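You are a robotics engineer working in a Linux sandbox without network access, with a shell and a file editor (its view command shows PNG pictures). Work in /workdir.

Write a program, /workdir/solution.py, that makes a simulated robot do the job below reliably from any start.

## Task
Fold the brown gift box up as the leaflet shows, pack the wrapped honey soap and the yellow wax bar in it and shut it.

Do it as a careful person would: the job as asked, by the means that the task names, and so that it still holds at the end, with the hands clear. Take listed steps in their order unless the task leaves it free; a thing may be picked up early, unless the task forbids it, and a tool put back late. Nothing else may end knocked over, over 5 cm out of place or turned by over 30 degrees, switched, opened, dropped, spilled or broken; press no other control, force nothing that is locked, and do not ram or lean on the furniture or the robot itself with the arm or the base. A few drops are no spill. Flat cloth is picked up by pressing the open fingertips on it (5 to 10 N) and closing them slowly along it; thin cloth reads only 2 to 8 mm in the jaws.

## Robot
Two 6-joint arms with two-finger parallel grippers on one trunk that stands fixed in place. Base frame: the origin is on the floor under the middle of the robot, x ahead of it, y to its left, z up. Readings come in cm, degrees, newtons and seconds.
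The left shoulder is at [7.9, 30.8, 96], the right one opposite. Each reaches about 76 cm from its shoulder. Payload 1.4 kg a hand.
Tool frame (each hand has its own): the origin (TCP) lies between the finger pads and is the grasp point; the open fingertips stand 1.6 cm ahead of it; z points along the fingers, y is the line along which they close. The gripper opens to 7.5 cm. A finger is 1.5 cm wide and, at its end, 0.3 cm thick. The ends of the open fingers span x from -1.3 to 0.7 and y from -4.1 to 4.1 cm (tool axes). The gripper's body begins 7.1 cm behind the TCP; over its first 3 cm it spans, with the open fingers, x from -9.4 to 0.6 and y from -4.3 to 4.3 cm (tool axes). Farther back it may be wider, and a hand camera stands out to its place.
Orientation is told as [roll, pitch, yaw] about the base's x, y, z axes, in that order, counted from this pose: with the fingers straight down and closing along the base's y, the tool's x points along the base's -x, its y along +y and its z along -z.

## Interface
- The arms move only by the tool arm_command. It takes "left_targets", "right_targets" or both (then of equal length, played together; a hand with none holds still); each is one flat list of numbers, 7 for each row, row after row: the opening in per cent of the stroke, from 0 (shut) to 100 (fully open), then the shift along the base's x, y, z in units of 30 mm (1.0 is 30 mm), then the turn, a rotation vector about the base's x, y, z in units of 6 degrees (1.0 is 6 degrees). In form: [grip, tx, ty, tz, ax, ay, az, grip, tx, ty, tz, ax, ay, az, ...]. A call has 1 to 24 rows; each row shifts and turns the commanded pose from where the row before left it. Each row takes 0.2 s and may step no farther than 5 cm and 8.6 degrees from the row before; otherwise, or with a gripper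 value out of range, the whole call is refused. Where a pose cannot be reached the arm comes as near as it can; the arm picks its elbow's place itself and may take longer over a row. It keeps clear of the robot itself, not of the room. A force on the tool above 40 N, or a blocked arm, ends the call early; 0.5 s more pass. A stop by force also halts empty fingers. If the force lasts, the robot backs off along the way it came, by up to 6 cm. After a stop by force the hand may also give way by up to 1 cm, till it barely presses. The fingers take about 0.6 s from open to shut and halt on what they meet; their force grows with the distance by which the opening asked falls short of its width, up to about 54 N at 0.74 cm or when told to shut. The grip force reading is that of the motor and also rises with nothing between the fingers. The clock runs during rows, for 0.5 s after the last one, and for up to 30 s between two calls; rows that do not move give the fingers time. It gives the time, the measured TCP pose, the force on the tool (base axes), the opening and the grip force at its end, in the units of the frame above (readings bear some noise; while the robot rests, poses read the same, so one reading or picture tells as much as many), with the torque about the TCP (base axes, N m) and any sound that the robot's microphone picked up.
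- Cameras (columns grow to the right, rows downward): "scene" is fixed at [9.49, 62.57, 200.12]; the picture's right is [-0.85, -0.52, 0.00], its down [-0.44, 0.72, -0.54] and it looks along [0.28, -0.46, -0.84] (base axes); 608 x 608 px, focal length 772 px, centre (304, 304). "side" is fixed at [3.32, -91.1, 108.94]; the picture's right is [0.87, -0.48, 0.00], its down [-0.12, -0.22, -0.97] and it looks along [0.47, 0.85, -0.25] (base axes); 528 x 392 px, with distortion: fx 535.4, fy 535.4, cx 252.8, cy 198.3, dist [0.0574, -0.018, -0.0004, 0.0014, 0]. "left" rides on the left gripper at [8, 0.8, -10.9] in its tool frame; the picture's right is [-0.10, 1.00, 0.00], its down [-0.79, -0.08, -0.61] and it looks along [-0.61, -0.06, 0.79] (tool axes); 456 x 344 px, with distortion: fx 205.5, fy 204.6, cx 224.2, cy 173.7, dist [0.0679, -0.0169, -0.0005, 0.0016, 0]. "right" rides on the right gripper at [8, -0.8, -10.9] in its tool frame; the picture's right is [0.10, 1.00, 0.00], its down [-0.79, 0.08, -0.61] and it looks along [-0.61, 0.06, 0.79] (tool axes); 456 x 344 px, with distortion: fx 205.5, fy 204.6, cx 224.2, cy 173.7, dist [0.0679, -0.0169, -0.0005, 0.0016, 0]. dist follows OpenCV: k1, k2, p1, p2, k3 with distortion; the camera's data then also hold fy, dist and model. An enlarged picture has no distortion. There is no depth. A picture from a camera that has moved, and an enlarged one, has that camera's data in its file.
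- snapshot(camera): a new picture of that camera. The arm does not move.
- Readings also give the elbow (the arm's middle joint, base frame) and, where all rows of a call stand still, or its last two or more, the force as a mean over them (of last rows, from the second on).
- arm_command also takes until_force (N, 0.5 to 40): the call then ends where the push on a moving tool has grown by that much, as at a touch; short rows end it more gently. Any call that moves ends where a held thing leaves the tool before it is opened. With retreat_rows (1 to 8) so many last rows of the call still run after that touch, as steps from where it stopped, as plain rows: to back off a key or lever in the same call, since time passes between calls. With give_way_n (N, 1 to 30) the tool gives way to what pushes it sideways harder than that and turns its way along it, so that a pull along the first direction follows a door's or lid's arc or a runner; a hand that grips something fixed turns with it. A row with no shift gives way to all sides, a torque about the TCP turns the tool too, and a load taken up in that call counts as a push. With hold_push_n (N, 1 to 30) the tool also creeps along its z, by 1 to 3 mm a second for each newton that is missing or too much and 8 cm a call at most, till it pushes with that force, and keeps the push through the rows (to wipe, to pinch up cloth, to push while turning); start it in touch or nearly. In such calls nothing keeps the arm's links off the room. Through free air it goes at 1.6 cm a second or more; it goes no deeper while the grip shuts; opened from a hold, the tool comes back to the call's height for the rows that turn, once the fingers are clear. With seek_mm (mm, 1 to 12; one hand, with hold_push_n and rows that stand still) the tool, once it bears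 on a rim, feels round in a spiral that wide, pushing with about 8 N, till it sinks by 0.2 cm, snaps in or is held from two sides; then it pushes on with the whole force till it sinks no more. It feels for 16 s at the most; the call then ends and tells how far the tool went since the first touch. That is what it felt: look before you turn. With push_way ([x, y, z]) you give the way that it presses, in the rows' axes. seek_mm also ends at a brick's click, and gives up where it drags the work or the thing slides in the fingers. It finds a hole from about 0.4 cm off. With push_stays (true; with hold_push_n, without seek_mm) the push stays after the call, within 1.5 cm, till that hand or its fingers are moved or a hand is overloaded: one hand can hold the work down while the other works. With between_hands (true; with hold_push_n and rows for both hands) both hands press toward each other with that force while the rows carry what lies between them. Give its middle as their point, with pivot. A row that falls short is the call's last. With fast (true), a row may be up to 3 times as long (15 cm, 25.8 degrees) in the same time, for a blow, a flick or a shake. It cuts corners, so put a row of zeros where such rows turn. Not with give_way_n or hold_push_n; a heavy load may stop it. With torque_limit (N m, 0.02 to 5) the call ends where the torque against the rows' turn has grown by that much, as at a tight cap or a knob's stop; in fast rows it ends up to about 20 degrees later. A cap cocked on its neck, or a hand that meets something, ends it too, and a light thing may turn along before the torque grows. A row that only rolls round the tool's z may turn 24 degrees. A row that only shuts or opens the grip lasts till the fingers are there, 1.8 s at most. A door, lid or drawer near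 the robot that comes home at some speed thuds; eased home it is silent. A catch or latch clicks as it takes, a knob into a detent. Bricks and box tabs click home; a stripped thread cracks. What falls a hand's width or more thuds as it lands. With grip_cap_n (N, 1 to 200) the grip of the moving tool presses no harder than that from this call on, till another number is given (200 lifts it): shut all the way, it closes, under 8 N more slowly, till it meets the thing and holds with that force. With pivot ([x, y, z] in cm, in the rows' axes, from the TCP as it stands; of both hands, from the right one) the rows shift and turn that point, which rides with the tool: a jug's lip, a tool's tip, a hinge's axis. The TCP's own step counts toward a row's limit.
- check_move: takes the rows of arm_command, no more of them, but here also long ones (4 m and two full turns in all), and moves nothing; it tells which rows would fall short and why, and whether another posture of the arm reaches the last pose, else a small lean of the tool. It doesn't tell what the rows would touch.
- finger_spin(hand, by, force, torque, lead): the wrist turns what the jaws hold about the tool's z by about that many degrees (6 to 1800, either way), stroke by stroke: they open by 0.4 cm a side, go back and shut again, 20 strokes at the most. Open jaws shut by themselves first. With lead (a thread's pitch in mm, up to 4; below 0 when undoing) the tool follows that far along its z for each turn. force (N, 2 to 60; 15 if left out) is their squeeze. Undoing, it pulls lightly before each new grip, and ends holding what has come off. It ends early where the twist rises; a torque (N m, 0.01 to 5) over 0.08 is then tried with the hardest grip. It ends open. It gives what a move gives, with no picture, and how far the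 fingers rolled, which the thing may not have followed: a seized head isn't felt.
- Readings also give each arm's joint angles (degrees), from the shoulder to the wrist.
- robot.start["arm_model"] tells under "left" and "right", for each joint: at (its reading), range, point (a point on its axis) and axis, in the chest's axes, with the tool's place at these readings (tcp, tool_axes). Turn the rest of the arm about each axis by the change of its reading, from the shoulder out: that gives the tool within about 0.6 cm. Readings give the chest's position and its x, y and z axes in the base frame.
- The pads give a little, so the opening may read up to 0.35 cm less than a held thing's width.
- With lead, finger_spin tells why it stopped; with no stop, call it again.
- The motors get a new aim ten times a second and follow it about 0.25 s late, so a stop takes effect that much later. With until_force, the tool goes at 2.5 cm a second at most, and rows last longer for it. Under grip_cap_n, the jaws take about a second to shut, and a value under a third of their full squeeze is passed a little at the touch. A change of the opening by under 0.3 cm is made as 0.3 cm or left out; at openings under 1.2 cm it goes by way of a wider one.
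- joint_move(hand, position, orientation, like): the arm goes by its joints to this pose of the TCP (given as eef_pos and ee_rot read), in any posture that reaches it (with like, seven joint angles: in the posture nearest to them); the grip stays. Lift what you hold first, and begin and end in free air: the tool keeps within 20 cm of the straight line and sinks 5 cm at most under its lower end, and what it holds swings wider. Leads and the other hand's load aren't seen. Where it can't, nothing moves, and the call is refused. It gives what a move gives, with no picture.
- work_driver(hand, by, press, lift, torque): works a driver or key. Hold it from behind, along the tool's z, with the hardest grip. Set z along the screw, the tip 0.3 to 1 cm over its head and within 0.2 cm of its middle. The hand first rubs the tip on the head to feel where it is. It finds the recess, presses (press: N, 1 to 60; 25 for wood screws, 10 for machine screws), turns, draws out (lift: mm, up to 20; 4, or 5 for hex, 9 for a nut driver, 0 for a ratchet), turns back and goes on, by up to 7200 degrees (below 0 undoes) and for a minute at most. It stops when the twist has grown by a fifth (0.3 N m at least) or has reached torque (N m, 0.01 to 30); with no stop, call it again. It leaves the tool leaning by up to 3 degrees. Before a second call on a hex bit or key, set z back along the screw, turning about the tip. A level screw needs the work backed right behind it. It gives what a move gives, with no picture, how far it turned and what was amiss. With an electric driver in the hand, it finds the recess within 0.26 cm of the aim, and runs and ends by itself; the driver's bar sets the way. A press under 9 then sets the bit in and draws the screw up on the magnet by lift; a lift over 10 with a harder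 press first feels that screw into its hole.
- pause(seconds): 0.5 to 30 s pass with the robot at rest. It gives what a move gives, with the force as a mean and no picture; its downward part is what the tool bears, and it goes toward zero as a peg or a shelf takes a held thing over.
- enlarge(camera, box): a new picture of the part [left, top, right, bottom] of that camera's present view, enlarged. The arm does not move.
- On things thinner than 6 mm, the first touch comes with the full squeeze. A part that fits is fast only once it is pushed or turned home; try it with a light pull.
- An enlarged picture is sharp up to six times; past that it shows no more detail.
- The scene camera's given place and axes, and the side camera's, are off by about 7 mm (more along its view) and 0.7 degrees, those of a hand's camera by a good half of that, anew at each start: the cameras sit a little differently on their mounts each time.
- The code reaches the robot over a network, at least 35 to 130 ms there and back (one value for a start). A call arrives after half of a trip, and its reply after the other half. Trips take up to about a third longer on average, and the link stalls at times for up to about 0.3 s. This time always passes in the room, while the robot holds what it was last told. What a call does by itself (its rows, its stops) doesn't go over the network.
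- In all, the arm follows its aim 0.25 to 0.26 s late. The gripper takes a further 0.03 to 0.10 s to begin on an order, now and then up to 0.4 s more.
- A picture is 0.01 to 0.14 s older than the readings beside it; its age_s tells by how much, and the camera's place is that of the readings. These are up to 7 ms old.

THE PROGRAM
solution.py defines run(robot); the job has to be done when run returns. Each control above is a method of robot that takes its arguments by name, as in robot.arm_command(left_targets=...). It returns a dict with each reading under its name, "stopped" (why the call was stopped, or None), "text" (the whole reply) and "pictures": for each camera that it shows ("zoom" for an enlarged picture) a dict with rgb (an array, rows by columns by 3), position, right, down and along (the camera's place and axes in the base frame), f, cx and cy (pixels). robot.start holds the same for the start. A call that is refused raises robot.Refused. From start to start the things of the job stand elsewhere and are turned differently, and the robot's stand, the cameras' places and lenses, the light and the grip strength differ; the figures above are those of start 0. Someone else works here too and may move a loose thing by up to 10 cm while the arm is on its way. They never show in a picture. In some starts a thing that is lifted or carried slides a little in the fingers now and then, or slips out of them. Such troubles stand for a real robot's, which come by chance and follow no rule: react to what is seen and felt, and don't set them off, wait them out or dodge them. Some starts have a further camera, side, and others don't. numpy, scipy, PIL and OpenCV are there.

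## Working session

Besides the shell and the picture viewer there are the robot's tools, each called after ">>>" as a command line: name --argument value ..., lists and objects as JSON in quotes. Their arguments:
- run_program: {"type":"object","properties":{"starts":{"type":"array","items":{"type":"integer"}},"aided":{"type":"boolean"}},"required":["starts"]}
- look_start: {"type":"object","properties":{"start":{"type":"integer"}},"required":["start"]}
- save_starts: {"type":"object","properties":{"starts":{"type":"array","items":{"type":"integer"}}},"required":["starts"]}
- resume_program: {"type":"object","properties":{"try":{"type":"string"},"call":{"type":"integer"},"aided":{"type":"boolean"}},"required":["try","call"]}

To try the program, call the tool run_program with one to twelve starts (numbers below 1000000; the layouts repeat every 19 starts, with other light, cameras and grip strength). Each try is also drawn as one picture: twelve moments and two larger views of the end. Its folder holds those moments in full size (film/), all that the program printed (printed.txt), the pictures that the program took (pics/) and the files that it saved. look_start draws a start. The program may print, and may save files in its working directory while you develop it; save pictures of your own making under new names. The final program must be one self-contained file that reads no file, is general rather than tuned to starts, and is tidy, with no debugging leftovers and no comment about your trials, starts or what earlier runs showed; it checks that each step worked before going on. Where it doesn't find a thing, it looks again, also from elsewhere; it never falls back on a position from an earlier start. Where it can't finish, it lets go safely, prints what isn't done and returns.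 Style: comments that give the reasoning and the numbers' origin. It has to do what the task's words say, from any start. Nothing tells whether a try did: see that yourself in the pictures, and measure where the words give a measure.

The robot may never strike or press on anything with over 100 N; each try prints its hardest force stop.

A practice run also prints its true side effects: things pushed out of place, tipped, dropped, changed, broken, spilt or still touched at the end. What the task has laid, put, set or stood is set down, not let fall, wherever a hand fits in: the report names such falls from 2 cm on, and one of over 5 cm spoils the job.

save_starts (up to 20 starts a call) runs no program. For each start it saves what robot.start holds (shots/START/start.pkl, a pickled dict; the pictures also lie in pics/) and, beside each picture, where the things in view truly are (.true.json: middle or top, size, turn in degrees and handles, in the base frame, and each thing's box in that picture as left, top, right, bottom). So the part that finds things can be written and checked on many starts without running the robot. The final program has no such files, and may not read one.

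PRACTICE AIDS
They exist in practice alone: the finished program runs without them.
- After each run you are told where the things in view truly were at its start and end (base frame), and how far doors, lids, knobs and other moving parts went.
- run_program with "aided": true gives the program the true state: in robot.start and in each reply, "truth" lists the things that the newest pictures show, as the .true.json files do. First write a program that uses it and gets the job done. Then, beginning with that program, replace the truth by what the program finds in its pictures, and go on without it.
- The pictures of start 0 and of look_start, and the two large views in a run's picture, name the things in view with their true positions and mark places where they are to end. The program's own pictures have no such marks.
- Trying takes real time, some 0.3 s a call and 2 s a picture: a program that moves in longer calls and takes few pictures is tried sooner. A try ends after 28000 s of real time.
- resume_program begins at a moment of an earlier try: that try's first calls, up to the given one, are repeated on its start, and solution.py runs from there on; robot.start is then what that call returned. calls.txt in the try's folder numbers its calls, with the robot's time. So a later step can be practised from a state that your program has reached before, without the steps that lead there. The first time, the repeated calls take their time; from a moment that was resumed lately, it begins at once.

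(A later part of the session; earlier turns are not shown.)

```bash
cd /workdir && cat fin/55_arrange.py
```

```text
# ======================================================================================
# Arranging the table. The hands lean well only from their own sides, so the blank is
# folded in two places: first with its lid to one side, then turned with its lid far.
# ======================================================================================

FLAT_RIM = RIM_POINT[::4] * (1, 1, 0)
BASE_RIM = RIM_POINT[np.abs(RIM_POINT[:, 1]) < 5.6][::3] * (1, 1, 0)    # with both walls up
# Spots to press on: the middles of the larger panels.
PRESS_SPOTS = np.array([(u * s, v, CARD) for s in (1, -1) for u, v in (
    (5, -8.5), (5, 0), (5, 8.5), (4.5, 17), (4, 25), (11.3, -8.3), (11.3, 8.3), (10.8, 17.5),
    (12.5, 0), (19, 0))])
PACKING_LEANS = (33, 30, 36, 26)    # at which the hand fits between the front wall and the lid


def route(table, start, goal, rim, middle=ZERO):
    """Poses from start to goal that keep a rim off the leaflet, and what that way costs.
    The way may bulge to any side."""
    turn, a, b = wrap(yaw_of(goal) - yaw_of(start)), apply(start, middle), apply(goal, middle)
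    shares = np.linspace(0, 1, 2 + int(norm(b - a) / 1.2 + abs(turn) / 4))
    straight = np.array([shifted(about(a, Z, s * turn), s * (b - a)) @ start for s in shares])
    rims, bow = np.array([apply(m, rim) for m in straight]), sin(180 * shares)[:, None]

    def cost(bulge):
        room = table.room(rims + (bow * bulge)[:, None]).min(axis=1)
        inside = table.inside(a + shares[:, None] * (b - a) + bow * bulge)
        return (np.mean(np.maximum(1.5 - room, 0) ** 2) * 10 + np.mean(np.maximum(7 - inside, 0) ** 2)
                + 0.1 * norm(bulge))

    bulge = min(block((-5, -2.5, 0, 3), (-6, -3, 0, 3, 6), (0,)), key=cost)
    return [shifted(m, k * bulge) for m, k in zip(straight, bow)], cost(bulge)


def choose_places(table, box):
    """Where to fold the walls, and where to do the rest: the poses that suit the arms best,
    with the floor on the table and room behind the box."""
    def second_cost(x):
        room = table.room(block((x + 6,), (-12, -6, 0, 6, 12), (0,))).min()
        return abs(x - 38) + 2 * max(0, 11 - room) + 3 * max(0, 8 - table.inside(x * X))

    second = on_table(min(np.arange(35, 40.1, 0.5), key=second_cost), 0, -90)

    def first_cost(place):
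        return (0.3 * abs(place[0, 3] - 33) + max(0, 8 - table.inside(place[:3, 3]))
                + 0.04 * abs(wrap(yaw_of(place) - yaw_of(box)))
                + route(table, box, place, FLAT_RIM, CENTROID)[1]
                + route(table, place, second, BASE_RIM)[1])

    return min((on_table(x, 0, yaw) for x in (31.5, 33, 34.5) for yaw in (5, 175)), key=first_cost), second


def pointing(arm, place):
    """The shut fingertip at a place. The farther that is, the more the hand has to lean; close to
    the robot it leans the other way, which keeps its camera off the stand."""
    away, close = (place - arm.points[1]) * (1, 1, 0), np.interp(place[0], (19, 26), (1, 0))
    bearing = np.degrees(np.arctan2(away[1], away[0])) * (1 - close)
    lean = np.interp(norm(away), (25, 40, 50, 60, 68), (0, 8, 20, 34, 43)) - 28 * close
    return tool_at(place, rot(Z, bearing) @ rot(Y, -lean) @ rot(Z, -0.55 * bearing) @ DOWN)


def drag(hands, tracks):
    """Press a fingertip of each given arm on something and move it along its track. The pads
    grip (friction 1) better than things do on the cloth (0.7)."""
    paths = {arm: [pointing(arm, place) for place in track] for arm, track in tracks.items()}

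    def all_move(waypoints, step):
        first, *second = (waypoints(arm, path) for arm, path in paths.items())
        hands.move(next(iter(paths)), *first, beside=sum(second, []), step=step)

    def pulling(arm, path):
        return [To(m, force=6 * (0.7 * way - Z)) for m, way in zip(path[1:], unit(np.diff(tracks[arm], axis=0)))]

    for arm in paths:
        arm.bias = np.zeros(6)
    all_move(lambda arm, path: [To(shifted(path[0], 7 * Z), 0, ZERO, TIP)], 3)
    all_move(lambda arm, path: [shifted(path[0], Z)], 2)
    all_move(lambda arm, path: [path[0], To(force=-6 * Z)], 0.4)
    all_move(pulling, 3)
    # Lift from where the fingers are, not from where they were aimed, or they drag on.
    all_move(lambda arm, path: [To(hands.where(arm), force=-6 * Z), To(force=ZERO),
                                shifted(hands.where(arm), Z), shifted(hands.where(arm), 9 * Z)], 3)


def plan_stroke(job, way):
    """Two fingertip tracks, far apart, that carry the blank along as much of a way as can be."""
    hands, table = job.hands, job.table
    tracks = np.stack([apply(m, PRESS_SPOTS) for m in way], axis=1)
    # The fingers creep over the card by up to a third of their way, and must not leave it.
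    crept = np.stack([apply(inverse(m), apply(m, PRESS_SPOTS) * 4 / 3 - tracks[:, 0] / 3) for m in way], axis=1)
    usable = on_blank(crept) & (table.inside(tracks) > 2.5) & (table.room(tracks) > 11) & (tracks[..., 0] > 26)
    left, right = (usable & (norm(tracks[..., :2] - arm.points[1, :2]) < 58)
                   & (arm.side * tracks[..., 1] > -9) for arm in hands.arms)
    apart = tracks[:, None, :, 1] - tracks[None, :, :, 1]
    counts = np.cumprod(left[:, None] & right[None] & (apart > 19), axis=2)[..., :14].sum(axis=2)
    merit = counts + 0.2 * np.minimum(norm(tracks[:, None, 0] - tracks[None, :, 0]), 32)
    for best in np.argsort(-merit, axis=None)[:25]:
        pair = np.unravel_index(best, merit.shape)
        count = counts[pair]
        stroke = {arm: tracks[i, :count] for arm, i in zip(hands.arms, pair)}
        if count > 1 and all(arm.reaches([pointing(arm, p) for p in track[::-3]] + [pointing(arm, track[0])])
                             for arm, track in stroke.items()):
            return stroke, way[count - 1]
    raise Trouble("the hands find no hold on the blank")


def place_blank(job, goal, leeway=1):
    hands, eyes = job.hands, job.eyes
    for leeway in leeway + np.maximum(np.arange(12) - 5, 0) / 5:     # less strict after many strokes
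        miss = difference(goal, eyes.box)
        if norm(miss[:3]) < 1.2 * leeway and abs(miss[5]) < 4 * leeway:
            return
        stroke, end = plan_stroke(job, route(job.table, eyes.box, goal, FLAT_RIM, CENTROID)[0])
        log("stroke", *[t[i][:2] for t in stroke.values() for i in (0, -1)], "to", end[:2, 3], yaw_of(end))  #DEV
        drag(hands, stroke)
        eyes.expect(end)
        eyes.look(moved=3)
    raise Trouble("the blank does not follow the fingers")


def grasp_on(bar, flip, lean):
    """The hand's pose in a bar's frame: across its width, the fingertips 0.75 over its bottom."""
    return tool_at((0.75 - bar.size[2] / 2) * Z, rot(Z, flip) @ rot(Y, -lean) @ DOWN)


def nearer_arm(hands, bar):
    return hands.left if bar.pose[1, 3] > 0 else hands.right


def footprint(bar, place):
    """The first two coordinates of the bar's four corners."""
    return apply(place, block((-1, 1), (-1, 1), (0,)) * bar.size / 2)[:, :2]


def in_box(job, bar):
    middle = apply(inverse(job.eyes.box), bar.pose[:3, 3])
    return bool(job.locked) and (np.abs(middle[:2]) < (SIDE, WALL)).all()


def plan_grasp(job, bar, leans, onward):
    """A grasp that is in reach, even if the bar should lie a little nearer to the robot than it
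    was seen, as are the poses to which onward(grasp) carries the bar."""
    arm, nearer = nearer_arm(job.hands, bar), shifted(bar.pose, -1.3 * X)
    for flip in sorted((0, 180), key=lambda flip: abs(wrap(yaw_of(bar.pose) + flip))):
        for lean in leans if abs(wrap(yaw_of(bar.pose) + flip)) < 100 else ():
            grasp = grasp_on(bar, flip, lean)
            poses = [m @ grasp for m in [shifted(nearer, 7 * Z), nearer, bar.pose] + onward(grasp)]
            body = apply(poses[2], hand_parts(OPEN)[2])
            if job.table.room(body).min() > -2 and job.hands.can_follow(arm, poses):
                return grasp
    return None


def peer_into_box(job, arm):
    """Pictures, among them one of the box's whole floor. For that the hand has to be turned,
    which it does beside the box, where its fins clear the lid."""
    x, y = job.eyes.box[0, 3] - 4.5, arm.side * job.eyes.box[1, 3]
    beside = hand_pose(arm, x, y + 27, 15, 8, 10, 85)
    job.hands.travel(arm, To(beside, OPEN), hand_pose(arm, x, y + 9, 12, 8, 10, 85))
    job.eyes.glance()
    job.hands.travel(arm, beside)
    park(job.hands, arm)
    return job.eyes.pictures


def look_for(job, bar, within=15):
    """Find a bar from where the hands are, else from a few other places at their own sides."""
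    hands, eyes = job.hands, job.eyes
    arm = nearer_arm(hands, bar) if bar.pose is not None else hands.left
    if bar.find([eyes.shoot(arm.name)], eyes.shape, within):
        return
    park(hands, *hands.arms)
    pictures = [eyes.shoot("scene", np.array([45, 0, TABLE]), 60)]
    for arm in (arm, hands.other(arm)):
        for place in SIDE_VIEWS:
            if bar.find(pictures, eyes.shape):
                return park(hands, *hands.arms)
            hands.travel(arm, hand_pose(arm, *place))
            pictures.append(eyes.shoot(arm.name))
        park(hands, arm)
        if job.locked:
            pictures += peer_into_box(job, arm)
    if not bar.find(pictures, eyes.shape):
        raise Trouble(f"the {bar.name} was not found")


def hover_over(hands, arm, tool, gap):
    """Go to 7 cm over a pose, in an arch."""
    hover = shifted(tool, 7 * Z)
    arch = min(8, norm(difference(hover, arm.aim.pose)[:2]) / 2)
    hands.travel(arm, To(blend(arm.aim.pose, shifted(hover, arch * Z), 0.7), gap, ZERO, TIP), hover)


def pick_up(job, bar, leans, onward, gap=OPEN):
    """Grip a bar where it lies. Returns the arm and the grasp, or None if none is in reach."""
    hands = job.hands
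    for _ in range(4):
        arm, before = nearer_arm(hands, bar), bar.pose
        grasp = plan_grasp(job, bar, leans, onward)
        if grasp is None:
            return None
        # Someone may move the bar meanwhile, so look again from right above it. In the box
        # it can't be seen well from there, but it can't have gone far either.
        hover_over(hands, arm, bar.pose @ grasp, gap)
        if not in_box(job, bar):
            look_for(job, bar)
        if bar.pose[:3, 0] @ before[:3, 0] < 0:
            bar.pose = bar.pose @ pose(rot(Z, 180))
        moved = difference(bar.pose, before)
        if norm(moved[:3]) > 1.5 or norm(moved[3:]) > 12:
            continue
        hover_over(hands, arm, bar.pose @ grasp, gap)       # glare may have made it look from elsewhere
        hands.move(arm, shifted(bar.pose @ grasp, 2.5 * Z), step=1.5)
        hands.settle(arm)
        hands.move(arm, bar.pose @ grasp, step=0.8)
        hands.settle(arm)
        if abs(hands.grip(arm, 0, 20) - bar.size[1]) < 0.6:
            arm.trail = [arm.aim.pose]
            return arm, grasp
        let_loose(hands, arm, gap)
        if in_box(job, bar):
            break
        look_for(job, bar)
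    raise Trouble(f"the {bar.name} could not be gripped")


def carry(job, arm, bar, grasp, places, step):
    """Take the bar in the jaws through these places."""
    for place in places:
        job.hands.move(arm, place @ grasp, step=step)
        if job.hands.gap(arm) < bar.size[1] - 0.6:
            raise Trouble(f"the {bar.name} slipped out")
        arm.trail.append(arm.aim.pose)
        bar.pose = place
    job.hands.settle(arm)


def let_loose(hands, arm, gap):
    arm.trail = []
    hands.grip(arm, min(gap, OPEN))
    hands.travel(arm, shifted(arm.aim.pose, 7 * Z), step=1.5)


def in_the_way(job, bar):
    """Does the bar lie where the card or the hands will come low over the table?"""
    zone = block(np.arange(22, 56), np.arange(-33, 34), (TABLE,))
    return bar.distance(zone).min() < 1 or bar.distance(job.swept).min() < 2.5


def spare_places(job, bar):
    """Places at the bar's side of the table that are out of the way, the handiest first."""
    side, trial = nearer_arm(job.hands, bar).side, copy(bar)
    others = np.array([b.pose[:3, 3] for b in job.bars if b is not bar])
    spots = block(np.arange(30, 58, 2), side * np.arange(24, 50, 1.5), (TABLE,))
    for spot in sorted(spots, key=lambda spot: norm(spot - (40, side * 39, TABLE))):
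        trial.pose = bar.lying(*spot[:2], 0)
        if (job.table.inside(spot) > 5 and job.table.room(spot) > 13 and norm(others - spot).min() > 12
                and not in_the_way(job, trial)):
            yield trial.pose


def draw_aside(job, bar):
    """Where a bar can't be gripped, draw it toward the hand's side with a fingertip on its top."""
    hands, arm = job.hands, nearer_arm(job.hands, bar)
    if bar.pose[0, 3] < 22:     # the stand hides it, except from a hand that looks along its foot
        hands.travel(arm, To(hand_pose(arm, 27, arm.side * bar.pose[1, 3] + 2, 12, 0, -15, 90), OPEN))
        look_for(job, bar)
        park(hands, arm)
    top, along = apply(bar.pose, bar.size * Z / 2), bar.pose[:3, 0] * np.sign(bar.pose[0, 0])
    if top[0] < 18:             # the robot lets no fingertip come nearer than x = 17
        top += (bar.size[0] / 2 - 1.8) * along
        top[0] = max(top[0], 17.3)
    pull = unit((np.array([42, 32 * arm.side, 0]) - top) * (1, 1, 0))
    drag(hands, {arm: top + np.arange(0, 10, 1.2)[:, None] * pull})
    bar.pose = shifted(bar.pose, 8 * pull)
    look_for(job, bar)
    park(hands, arm)


def set_aside(job, bar):
    """Carry a bar, a centimetre over the table, to where it is out of the way and lies straight."""
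    hands = job.hands
    place = next(spare_places(job, bar), None)
    if place is None:
        raise Trouble(f"there is no room for the {bar.name}")

    def onward(grasp):
        goal = place @ pose(rot(Z, 0 if grasp[1, 1] > 0 else 180))
        return [shifted(blend(bar.pose, goal, share), Z) for share in np.linspace(0, 1, 5)] + [goal]

    held = pick_up(job, bar, (12, 0, 24, 32), onward)
    if not held:
        return draw_aside(job, bar)
    arm, grasp = held
    *over, goal = onward(grasp)
    carry(job, arm, bar, grasp, over, 2)
    carry(job, arm, bar, grasp, [goal], 0.4)
    let_loose(hands, arm, bar.size[1] + 1.6)
    look_for(job, bar)
    park(hands, arm)


def take_stock(job):
    """Find the blank, the table and the bars."""
    eyes = job.eyes
    eyes.floor = []
    pictures = survey(job.hands, eyes, moved=30)
    job.table = Table(pictures, eyes.shape)
    eyes.ignore_floor(job.table.near_edge)
    job.bars = both_bars(job.table)
    for bar in job.bars:
        if not bar.find(pictures, eyes.shape):
            look_for(job, bar)


def arrange(job):
    """Find everything, set the bars aside and bring the blank to its first place."""
    hands, eyes = job.hands, job.eyes
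    take_stock(job)
    first, job.place = choose_places(job.table, eyes.box)
    job.first_place = first
    log("places", first[:2, 3], yaw_of(first), job.place[:2, 3])  #DEV
    job.swept = np.concatenate(
        [apply(m, FLAT_RIM) for m in route(job.table, eyes.box, first, FLAT_RIM, CENTROID)[0]]
        + [apply(m, BASE_RIM) for m in route(job.table, first, job.place, BASE_RIM)[0]])
    for bar in job.bars:
        for _ in range(4):
            if not in_the_way(job, bar) and plan_grasp(job, bar, PACKING_LEANS, lambda grasp: []) is not None:
                break
            set_aside(job, bar)
    eyes.look(moved=1)
    place_blank(job, first)
    # The fine work is done here, so this is where the arms should be known best.
    survey(hands, eyes, moved=0.3)
    place_blank(job, first)
    eyes.begin_folding()
```

```bash
cd /workdir && cat fin/60_walls.py fin/70_pack.py fin/90_run.py
```

```text
# ======================================================================================
# The front and back walls. A crease springs back to about 0.6 of the angle at which it
# was held for some 20 s, so every panel that is to stand by itself is folded well over.
# ======================================================================================

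class Crease:
    """A frame on the table at a crease: e points out over the flap, w up, and t along the
    crease, away from the robot. The fingers close across the crease."""

    def __init__(self, box, origin, out):
        self.origin, self.e = apply(box, (*origin, 0)), box[:3, :3] @ (*out, 0)
        along = np.cross(Z, self.e)
        self.t = along * np.sign(along[0])
        self.sense = np.sign(np.cross(self.t, self.e)[2])

    def pad(self, gap):
        """The end of the outer finger's pad; with a negative gap, of the inner finger's."""
        return TIP + self.sense * gap / 2 * Y

    def pose(self, e, w, lean, t=0, gap=0, back=0, swing=0):
        """That pad at a place. The hand leans outward and back, and swings toward the robot."""
        rotation = (rot(Z, swing * self.sense) @ axes(-sin(lean) * self.e - cos(lean) * Z, -self.t)
                    @ rot(Y, -back))
        return tool_at(self.origin + e * self.e + w * Z + t * self.t, rotation, self.pad(gap))

    def arc(self, angle, radius, lean, t=0):
        return self.pose(*polar((0, CARD / 2), angle, radius), lean, t)

    def inward(self, angle):
        """The way in which a flap at this angle is pushed to fold it further."""
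        return cos(angle) * Z - sin(angle) * self.e

    def pushing(self, angle, radius, lean, moment, t=0):
        """The fingertip on a flap's outer face, bearing a moment (N cm) of its crease."""
        inward, force = self.inward(angle), moment / radius
        # The fingers give 0.03 cm per N, and a leaning finger touches with its flank.
        clear = CARD / 2 + 0.3 * abs(cos(angle - 90 + lean)) - 0.03 * force
        return To(shifted(self.arc(angle, radius, lean, t), -clear * inward), 0, force * inward, TIP)


def back_crease(job):
    return Crease(job.eyes.box, (0, WALL), (0, 1))


def front_crease(job):
    return Crease(job.eyes.box, (0, -WALL), (0, -1))


def lid_and_front_arms(job):
    """While the lid points to one side: the arm on that side, and the other."""
    return job.hands.arms[::1 if job.eyes.box[1, 1] > 0 else -1]


def hold_down(hands, arm, at_height, force):
    """Set the shut fingertip on the card, slowly enough not to strike it, and press."""
    hands.travel(arm, To(at_height(8), 0, ZERO, TIP), at_height(1.2), step=2.5)
    hands.move(arm, at_height(CARD + 0.1), To(force=-6 * Z), step=0.4)
    hands.move(arm, To(force=-force * Z))


def let_go(hands, arm):
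    """Ease off where the fingers are, which may be a little off where they were aimed."""
    arm.bias = np.zeros(6)
    hands.move(arm, To(hands.where(arm), force=arm.aim.force * (0, 0, 0.5)), To(force=ZERO))


def hold_and_ease_off(hands, arm, crease, moment, t=0):
    """Keep a wall folded over till its crease has set, then follow it as it springs back."""
    hands.wait(25)
    arm.bias = np.zeros(6)
    hands.move(arm, *[crease.pushing(angle, 5, 52, moment * max(0, angle - 81) / 59, t)
                      for angle in np.linspace(140, 63, 6)], step=0.8)


def bend_tuck(job, tilt):
    """Flat card offers no hold from below. So one finger presses on the lid while the other
    squeezes the tuck's edge, and the hand tilts; that leaves room for a finger under it."""
    hands, arm = job.hands, lid_and_front_arms(job)[0]
    crease = Crease(job.eyes.box, (0, TUCK), (0, 1))

    def at(w, lean, gap=OPEN):
        return crease.pose(TUCK_END - TUCK + 0.4 - OPEN, w, lean, gap=-gap)

    # A lean of 3 degrees sets the outer finger on the cloth, one card lower than the inner.
    hands.travel(arm, To(at(7, 3), OPEN, ZERO, crease.pad(-OPEN)), at(1, 3), step=2.5)
    hands.settle(arm)
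    hands.move(arm, at(CARD, 3), To(force=-6 * Z), step=0.4)
    hands.move(arm, To(force=-18 * Z))
    hands.move(arm, *[To(gap=gap) for gap in (7.1, 6.7, 6.3, 5.5, 0, 0, 0)], grip_cap_n=14)
    gap = hands.gap(arm)
    log("tuck gap", gap)  #DEV
    # Pushing inward as well keeps the edge from slipping off the outer pad.
    hands.move(arm, To(force=-18 * Z - 5 * crease.e), To(at(CARD, -tilt, gap + 0.4), point=crease.pad(-gap)),
               turn=4)
    hands.move(arm, To(gap=OPEN, force=-6 * Z), To(force=ZERO), To(), grip_cap_n=200)
    hands.move(arm, at(1, -tilt), at(6, -tilt), step=2)
    hands.travel(arm, crease.pose(13, 9, 35))
    job.eyes.look(folds={"tuck": (0, 40)})


def fold_back_wall(job):
    """Lift back wall, lid and tuck as one, and fold the wall over while the floor is held."""
    hands, eyes = job.hands, job.eyes
    if eyes.angle("back") < 10:
        place_blank(job, job.first_place, leeway=2)
    arm, holder = lid_and_front_arms(job)
    for tilt in (22, 30, 30, 30, 30):
        if eyes.angle("tuck") + eyes.angle("lid") + 4 * eyes.angle("back") < 12:
            bend_tuck(job, tilt)
    crease, length = back_crease(job), TUCK_END - WALL
    # A leaning finger that presses much harder than this digs into the card.
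    hold_down(hands, holder, lambda w: crease.pose(-9.2, w, -54), 14)
    # The finger hovers: sliding on the cloth, it would stick and jump.
    hands.travel(arm, To(crease.pose(length + 1.2, 5, 45), 0, ZERO, TIP), crease.pose(length + 1.2, 1.3, 45))
    hands.move(arm, crease.pose(length + 1.2, 0.5, 45), step=0.4)
    hands.settle(arm, 2)
    hands.move(arm, crease.pose(length - 0.3, 0.5, 45),
               To(crease.pose(length - 1.3, 0.65, 45), force=-1.5 * crease.e), step=0.4)
    hands.move(arm, *[To(crease.arc(angle, radius, lean), force=1.3 * crease.inward(angle))
                      for angle, radius, lean in ((8, 20.5, 55), (20, 19.8, 62), (35, 19.5, 62),
                                                  (50, 19.5, 62), (65, 19.5, 62), (80, 19, 62))], step=1.2)
    eyes.expect_angles({"back": 70, "lid": 12})
    if eyes.glance(folds={"back": (0, 100)}) and eyes.angle("back") < 50:
        raise Trouble("the finger did not get under the lid")
    # Down to the wall itself, so that only its own crease bends.
    hands.move(arm, *[crease.pushing(78, radius, 62, 22) for radius in (15, 10, 7, 5)], step=1)
    hands.push_along(arm, [crease.pushing(angle, 5, lean, moment) for angle, lean, moment in (
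        (85, 60, 22), (95, 60, 22), (107, 55, 22), (118, 50, 22), (128, 45, 22), (135, 40, 22),
        (139, 40, 26), (142, 40, 32), (144, 40, 37), (145, 40, 39))])
    peek(job, "b140")  #DEV
    hold_and_ease_off(hands, arm, crease, 22)
    hands.move(arm, To(crease.pose(9, 9, 50), force=ZERO), crease.pose(16, 12, 40))
    let_go(hands, holder)
    hands.move(holder, crease.pose(-10.4, 3, -54), crease.pose(-20, 8, -45))
    park(hands, arm, holder)
    eyes.expect_angles({"back": 82, "lid": 0})
    eyes.look(folds={"back": (0, 110)})


def fold_front_wall(job):
    """Tip the box back by its lid, put a finger under the front wall, and fold that over."""
    hands, eyes = job.hands, job.eyes
    holder, arm = lid_and_front_arms(job)
    back, front, t = back_crease(job), front_crease(job), -1.8
    # The spot on the tuck's inner face, 2 cm under its edge.
    spot = apply(panel_frames(eyes.shape)[INDEX["tuck"]], (0, TUCK_END - 2, CARD + 0.15)) - back.origin
    angle, radius = np.degrees(np.arctan2(spot[2], spot @ back.e)), norm(spot)
    # The crease gives way down to about 75 degrees before the floor leaves the table.
    tipping = 13 + max(0, eyes.angle("back") - 75)
    e, w = polar((0, 0), angle + 12, radius)
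    hands.travel(holder, To(back.pose(e + 12, 26, 25), 0, ZERO, TIP), back.pose(e, 26, 20), back.pose(e, w, 20))
    hands.move(holder, back.arc(angle, radius, 20), back.arc(angle - tipping, radius, 20), step=0.5)
    hands.travel(arm, To(front.pose(10, 6, 50, t), 0, ZERO, TIP))
    eyes.expect_angles({"floor": 8, "back": 70})
    if eyes.glance(folds={"floor": (0, 25), "back": (45, 95)}) and eyes.angle("floor") < 4.5:
        raise Trouble("the box did not tip")
    front = front_crease(job)
    hands.move(arm, front.pose(8.5, 3, 50, t), front.pose(8, 0.9, 50, t), step=1.5)
    hands.move(arm, front.pose(5, 0.9, 50, t), step=0.6)
    hands.move(holder, back.arc(angle + 2, radius, 20), step=0.6)
    hands.move(holder, back.pose(-2, 17, 15, 2.2))
    # The two fingers keep 4 cm apart along the crease, to pass each other.
    back = back_crease(job)
    hold_down(hands, holder, lambda w: back.pose(0.3 * w - 4.8, w, 18, 2.2), 20)
    hands.push_along(arm, [front.pushing(angle, 5, 52, moment, t) for angle, moment in (
        (20, 24), (35, 18), (50, 18), (65, 18), (80, 18), (95, 18), (110, 18), (125, 18), (132, 18),
        (136, 19), (139, 20), (141, 24))])
    peek(job, "f140")  #DEV
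    hold_and_ease_off(hands, arm, front, 17, t)
    hands.move(arm, To(front.pose(7, 8, 45), force=ZERO))
    let_go(hands, holder)
    hands.move(holder, back.pose(-4, 8, 15, 2.2), back.pose(-6, 14, 10))
    park(hands, arm)
    eyes.expect_angles({"floor": 0, "front": 82})
    eyes.look(folds={"front": (0, 110), "back": (45, 110)})


def slide_box(job, arm, grasp):
    """With the front wall in the jaws, slide the box to its second place."""
    way = route(job.table, job.eyes.box, job.place, BASE_RIM)[0]
    job.hands.move(arm, *[shifted(m @ grasp, 0.3 * Z) for m in way], step=1.5, turn=5)
    job.hands.settle(arm, 2)
    job.eyes.expect(job.place)


def pinch(hands, arm, force):
    """Shut the jaws on one layer of card."""
    if not 0.05 < hands.grip(arm, 0, force) < 0.6:
        raise Trouble("the fingers missed the card")


def turn_box(job):
    """Only the hand on the lid's side has enough turn left in its wrist for this."""
    hands, eyes, arm = job.hands, job.eyes, lid_and_front_arms(job)[0]
    if abs(wrap(yaw_of(eyes.box) - yaw_of(job.place))) < 25:
        return put_back(job)
    over = front_crease(job).pose(3.5 * cos(eyes.angle("front")), 3.5, 0, 3)
    if norm(difference(over, arm.aim.pose)[:2]) > 15:       # from the side, the way leads over the lid
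        hands.travel(arm, shifted(arm.aim.pose, 8 * Z), To(shifted(over, 23 * Z), 4))
    hands.travel(arm, To(shifted(over, 6.5 * Z), 4, ZERO, TIP), over, step=1.5)
    pinch(hands, arm, 20)
    slide_box(job, arm, inverse(eyes.box) @ over)
    hands.grip(arm, 4)
    hands.travel(arm, shifted(arm.aim.pose, 9 * Z))
    park(hands, arm)
    eyes.look(moved=2, folds={"front": (55, 110), "back": (45, 110)})


# ======================================================================================
# Packing. The bars lie side by side, front to back, clear of the wings and the tuck.
# ======================================================================================

def packed(job, bar):
    """The wings come down as far in as u = 7.1, the tuck as far as v = -4.7."""
    if bar not in job.laid_in:
        return False
    u, v = footprint(bar, job.laid_in[bar]).T
    return np.abs(u).max() < 6.9 and v.min() > -4.7 and v.max() < WALL + 1


def slot_for(job, bar):
    """The u at which to lay a bar: on the side where it comes from, unless that is taken.
    It leaves 2 cm between the bars, for a finger."""
    taken = [place[0, 3] for other, place in job.laid_in.items() if other is not bar]
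    return -np.sign(taken[0] if taken else nearer_arm(job.hands, bar).side) * (5.35 - bar.size[1] / 2)


def note_if_inside(job, bar):
    if in_box(job, bar):
        job.laid_in[bar] = inverse(job.eyes.box) @ bar.pose


def follow_box(job):
    for bar, place in job.laid_in.items():
        bar.pose = job.eyes.box @ place


def check_contents(job, arm):
    """See where the bars that were laid in lie now."""
    pictures = peer_into_box(job, arm)
    follow_box(job)
    for bar in list(job.laid_in):
        del job.laid_in[bar]
        if not bar.find(pictures, job.eyes.shape, within=12):
            look_for(job, bar)
        note_if_inside(job, bar)


def pack(job):
    """Lay the next bar in, or lay one again that lies badly."""
    hands, eyes = job.hands, job.eyes
    put_back(job)
    follow_box(job)
    bar = next(bar for bar in job.bars if not packed(job, bar))
    job.laid_in.pop(bar, None)
    slot, side, inside = slot_for(job, bar), nearer_arm(hands, bar).side, in_box(job, bar)
    if not inside and (np.abs(footprint(bar, inverse(eyes.box) @ bar.pose)) - (SIDE, WALL)).max(axis=1).min() < 5:
        return draw_aside(job, bar)     # there is no room for a finger between it and the box

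    def way(grasp):
        """Low over the table till near the box, over its side wall, and down its middle."""
        return [eyes.box @ pose(rot(Z, 90 if grasp[1, 1] > 0 else -90), (u, v, w + bar.size[2] / 2))
                for u, v, w in ((-side * 21, -1.5, 1), (-side * 19, -1.5, 8.3), (slot, -1.5, 8.3), (slot, 0, 7.8),
                                (slot, 0, 1.2), (slot, 0.35, 0.8), (slot, 0.35, CARD))]

    def onward(grasp):
        return [shifted(bar.pose, Z)] + way(grasp)[4 * inside:]

    held = pick_up(job, bar, PACKING_LEANS, onward, bar.size[1] + 1.4 if inside else OPEN)
    if not held and inside:
        raise Trouble(f"the {bar.name} lies so that the hand cannot take it again")
    if not held:
        return set_aside(job, bar)
    arm, grasp = held
    carry(job, arm, bar, grasp, onward(grasp)[:2], 2)
    if not inside:
        eyes.glance()       # someone may have moved the box meanwhile
        carry(job, arm, bar, grasp, way(grasp)[1:4], 2)
    carry(job, arm, bar, grasp, way(grasp)[4:6], 1)
    carry(job, arm, bar, grasp, way(grasp)[6:], 0.3)
    arm.trail = []
    hands.grip(arm, bar.size[1] + 1)
    note_if_inside(job, bar)
    hands.travel(arm, *[place @ grasp for place in way(grasp)[4:0:-1]], step=1.5)
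    check_contents(job, arm)
    eyes.look()


# ======================================================================================
# The job: the leaflet's steps in their order, each checked and, if need be, done again.
# ======================================================================================

# What a step is called, what does it, what tells that it is done, and what looks anew at
# all that it may have moved.
Step = namedtuple("Step", "name do done review")


class Job:
    def __init__(self, robot):
        self.hands = Hands(robot)
        self.eyes = Eyes(self.hands)
        self.table = self.first_place = self.place = self.swept = None
        self.bars = []
        self.laid_in = {}       # the bars that are in the box, with their poses in its frame
        self.locked = []        # the arms on whose sides the wall has clicked home


def withdraw(job):
    """Get both hands out of whatever they were doing, dropping nothing. A hand that pinches the
    box or presses on it goes last, so that the other does not take the box along."""
    hands = job.hands
    for arm in sorted(hands.arms, key=lambda arm: 0.05 < hands.gap(arm) < 0.6 or arm.aim.force[2] < -10):
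        let_go(hands, arm)
        trail, arm.trail = arm.trail, []
        if trail and hands.gap(arm) > 1:     # a bar is still held: take it back and lay it down
            hands.travel(arm, *trail[::-1], step=1)
        if hands.gap(arm) > arm.aim.gap + 0.1:
            hands.grip(arm, min(hands.gap(arm) + 1.4, OPEN))
        tool = arm.aim.pose
        if norm(difference(tool, hand_pose(arm, *ASIDE))[:3]) > 3:
            # Back along the fingers, then up over the standing lid, which is 22 cm high.
            back = shifted(tool, -8 * tool[:3, 2])
            hands.travel(arm, back, shifted(back, max(0, TABLE + 25 - back[2, 3]) * Z), step=1.5)
        park(hands, arm)


def find_box(job, folds):
    """Look for the box from the parking places and, failing that, from others."""
    hands = job.hands
    for place in (ASIDE, *SIDE_VIEWS):
        for arm in hands.arms:
            hands.travel(arm, hand_pose(arm, *place))
        if job.eyes.glance(3, folds) or job.eyes.absorb(job.eyes.pictures, 30, folds):
            return park(hands, *hands.arms)
    raise Trouble("the box was not found")


def steps(job):
    eyes, left, right = job.eyes, job.hands.left, job.hands.right

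    def folding(name, do, least, *panels, **loose):
        """Done when these panels stand at least at that angle."""
        folds = {**loose, **{panel: (0, 115) for panel in panels}}
        return Step(name, do, lambda: all(eyes.angle(panel) > least for panel in panels),
                    lambda: find_box(job, {**loose_walls(job), **folds}))

    def find_bars():
        find_box(job, {})
        for bar in job.bars:
            if bar not in job.laid_in:
                look_for(job, bar)
                note_if_inside(job, bar)
        if job.laid_in:
            check_contents(job, left)

    # The least angles lie some 15 degrees under those at which a well folded panel stays.
    yield Step("lay the blank out", partial(arrange, job), lambda: not eyes.calibrating, lambda: None)
    yield folding("fold the back wall", partial(fold_back_wall, job), 60, "back", front=(0, 0), tuck=(0, 50))
    yield folding("fold the front wall", partial(fold_front_wall, job), 66, "front")
    yield Step("turn the box", partial(turn_box, job), lambda: not out_of_place(job, 1.7),
               lambda: find_box(job, loose_walls(job)))
    for arm in (right, left):
        yield folding(f"fold the {arm.name} ears", partial(fold_ears, job, arm), 68,
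                      f"{arm.name} front ear", f"{arm.name} back ear")
    for arm in (right, left):
        yield Step(f"lock the {arm.name} side", partial(fold_side, job, arm), lambda: arm in job.locked,
                   lambda: find_box(job, side_folds(job, arm)))
    yield Step("pack the soap and the wax bar", partial(pack, job),
               lambda: all(packed(job, bar) for bar in job.bars), find_bars)
    for arm in (right, left):
        yield folding(f"fold the {arm.name} wing", partial(fold_wing, job, arm), 88, f"{arm.name} wing")
    yield folding("fold the tuck", partial(fold_tuck, job, left), 36, "tuck", lid=(-10, 40))
    yield Step("shut the lid", partial(shut_lid, job, left),
               lambda: eyes.angle("lid") > 82 and eyes.angle("tuck") > 80, lambda: find_box(job, LID_FOLDS))


def attempt(job, step, tries=7):
    """Do a step till it is seen to be done. After any mishap, withdraw and look afresh."""
    upset = False
    for left in range(tries, -1, -1):
        try:
            if upset:
                withdraw(job)
                step.review()
                upset = False
            if step.done():
                return True
            if left:
                log("STEP", step.name, tries - left)  #DEV
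                step.do()
        except Exception as mishap:
            print(f"Trying to {step.name}: {mishap}.")
            dev_mishap(job, mishap)  #DEV
            upset = True
    return False


def run(robot):
    job = Job(robot)
    for step in steps(job):
        if skip_step():  #DEV
            continue  #DEV
        if not attempt(job, step):
            print(f"Not done: could not {step.name}; the steps after that were left undone.")
            log("GAVE UP", step.name)  #DEV
            try:
                withdraw(job)
            except Trouble as trouble:
                print(f"The hands could not be withdrawn: {trouble}.")
            return
        if end_step(job):  #DEV
            return  #DEV
    print("The box is folded, packed and shut.")
```

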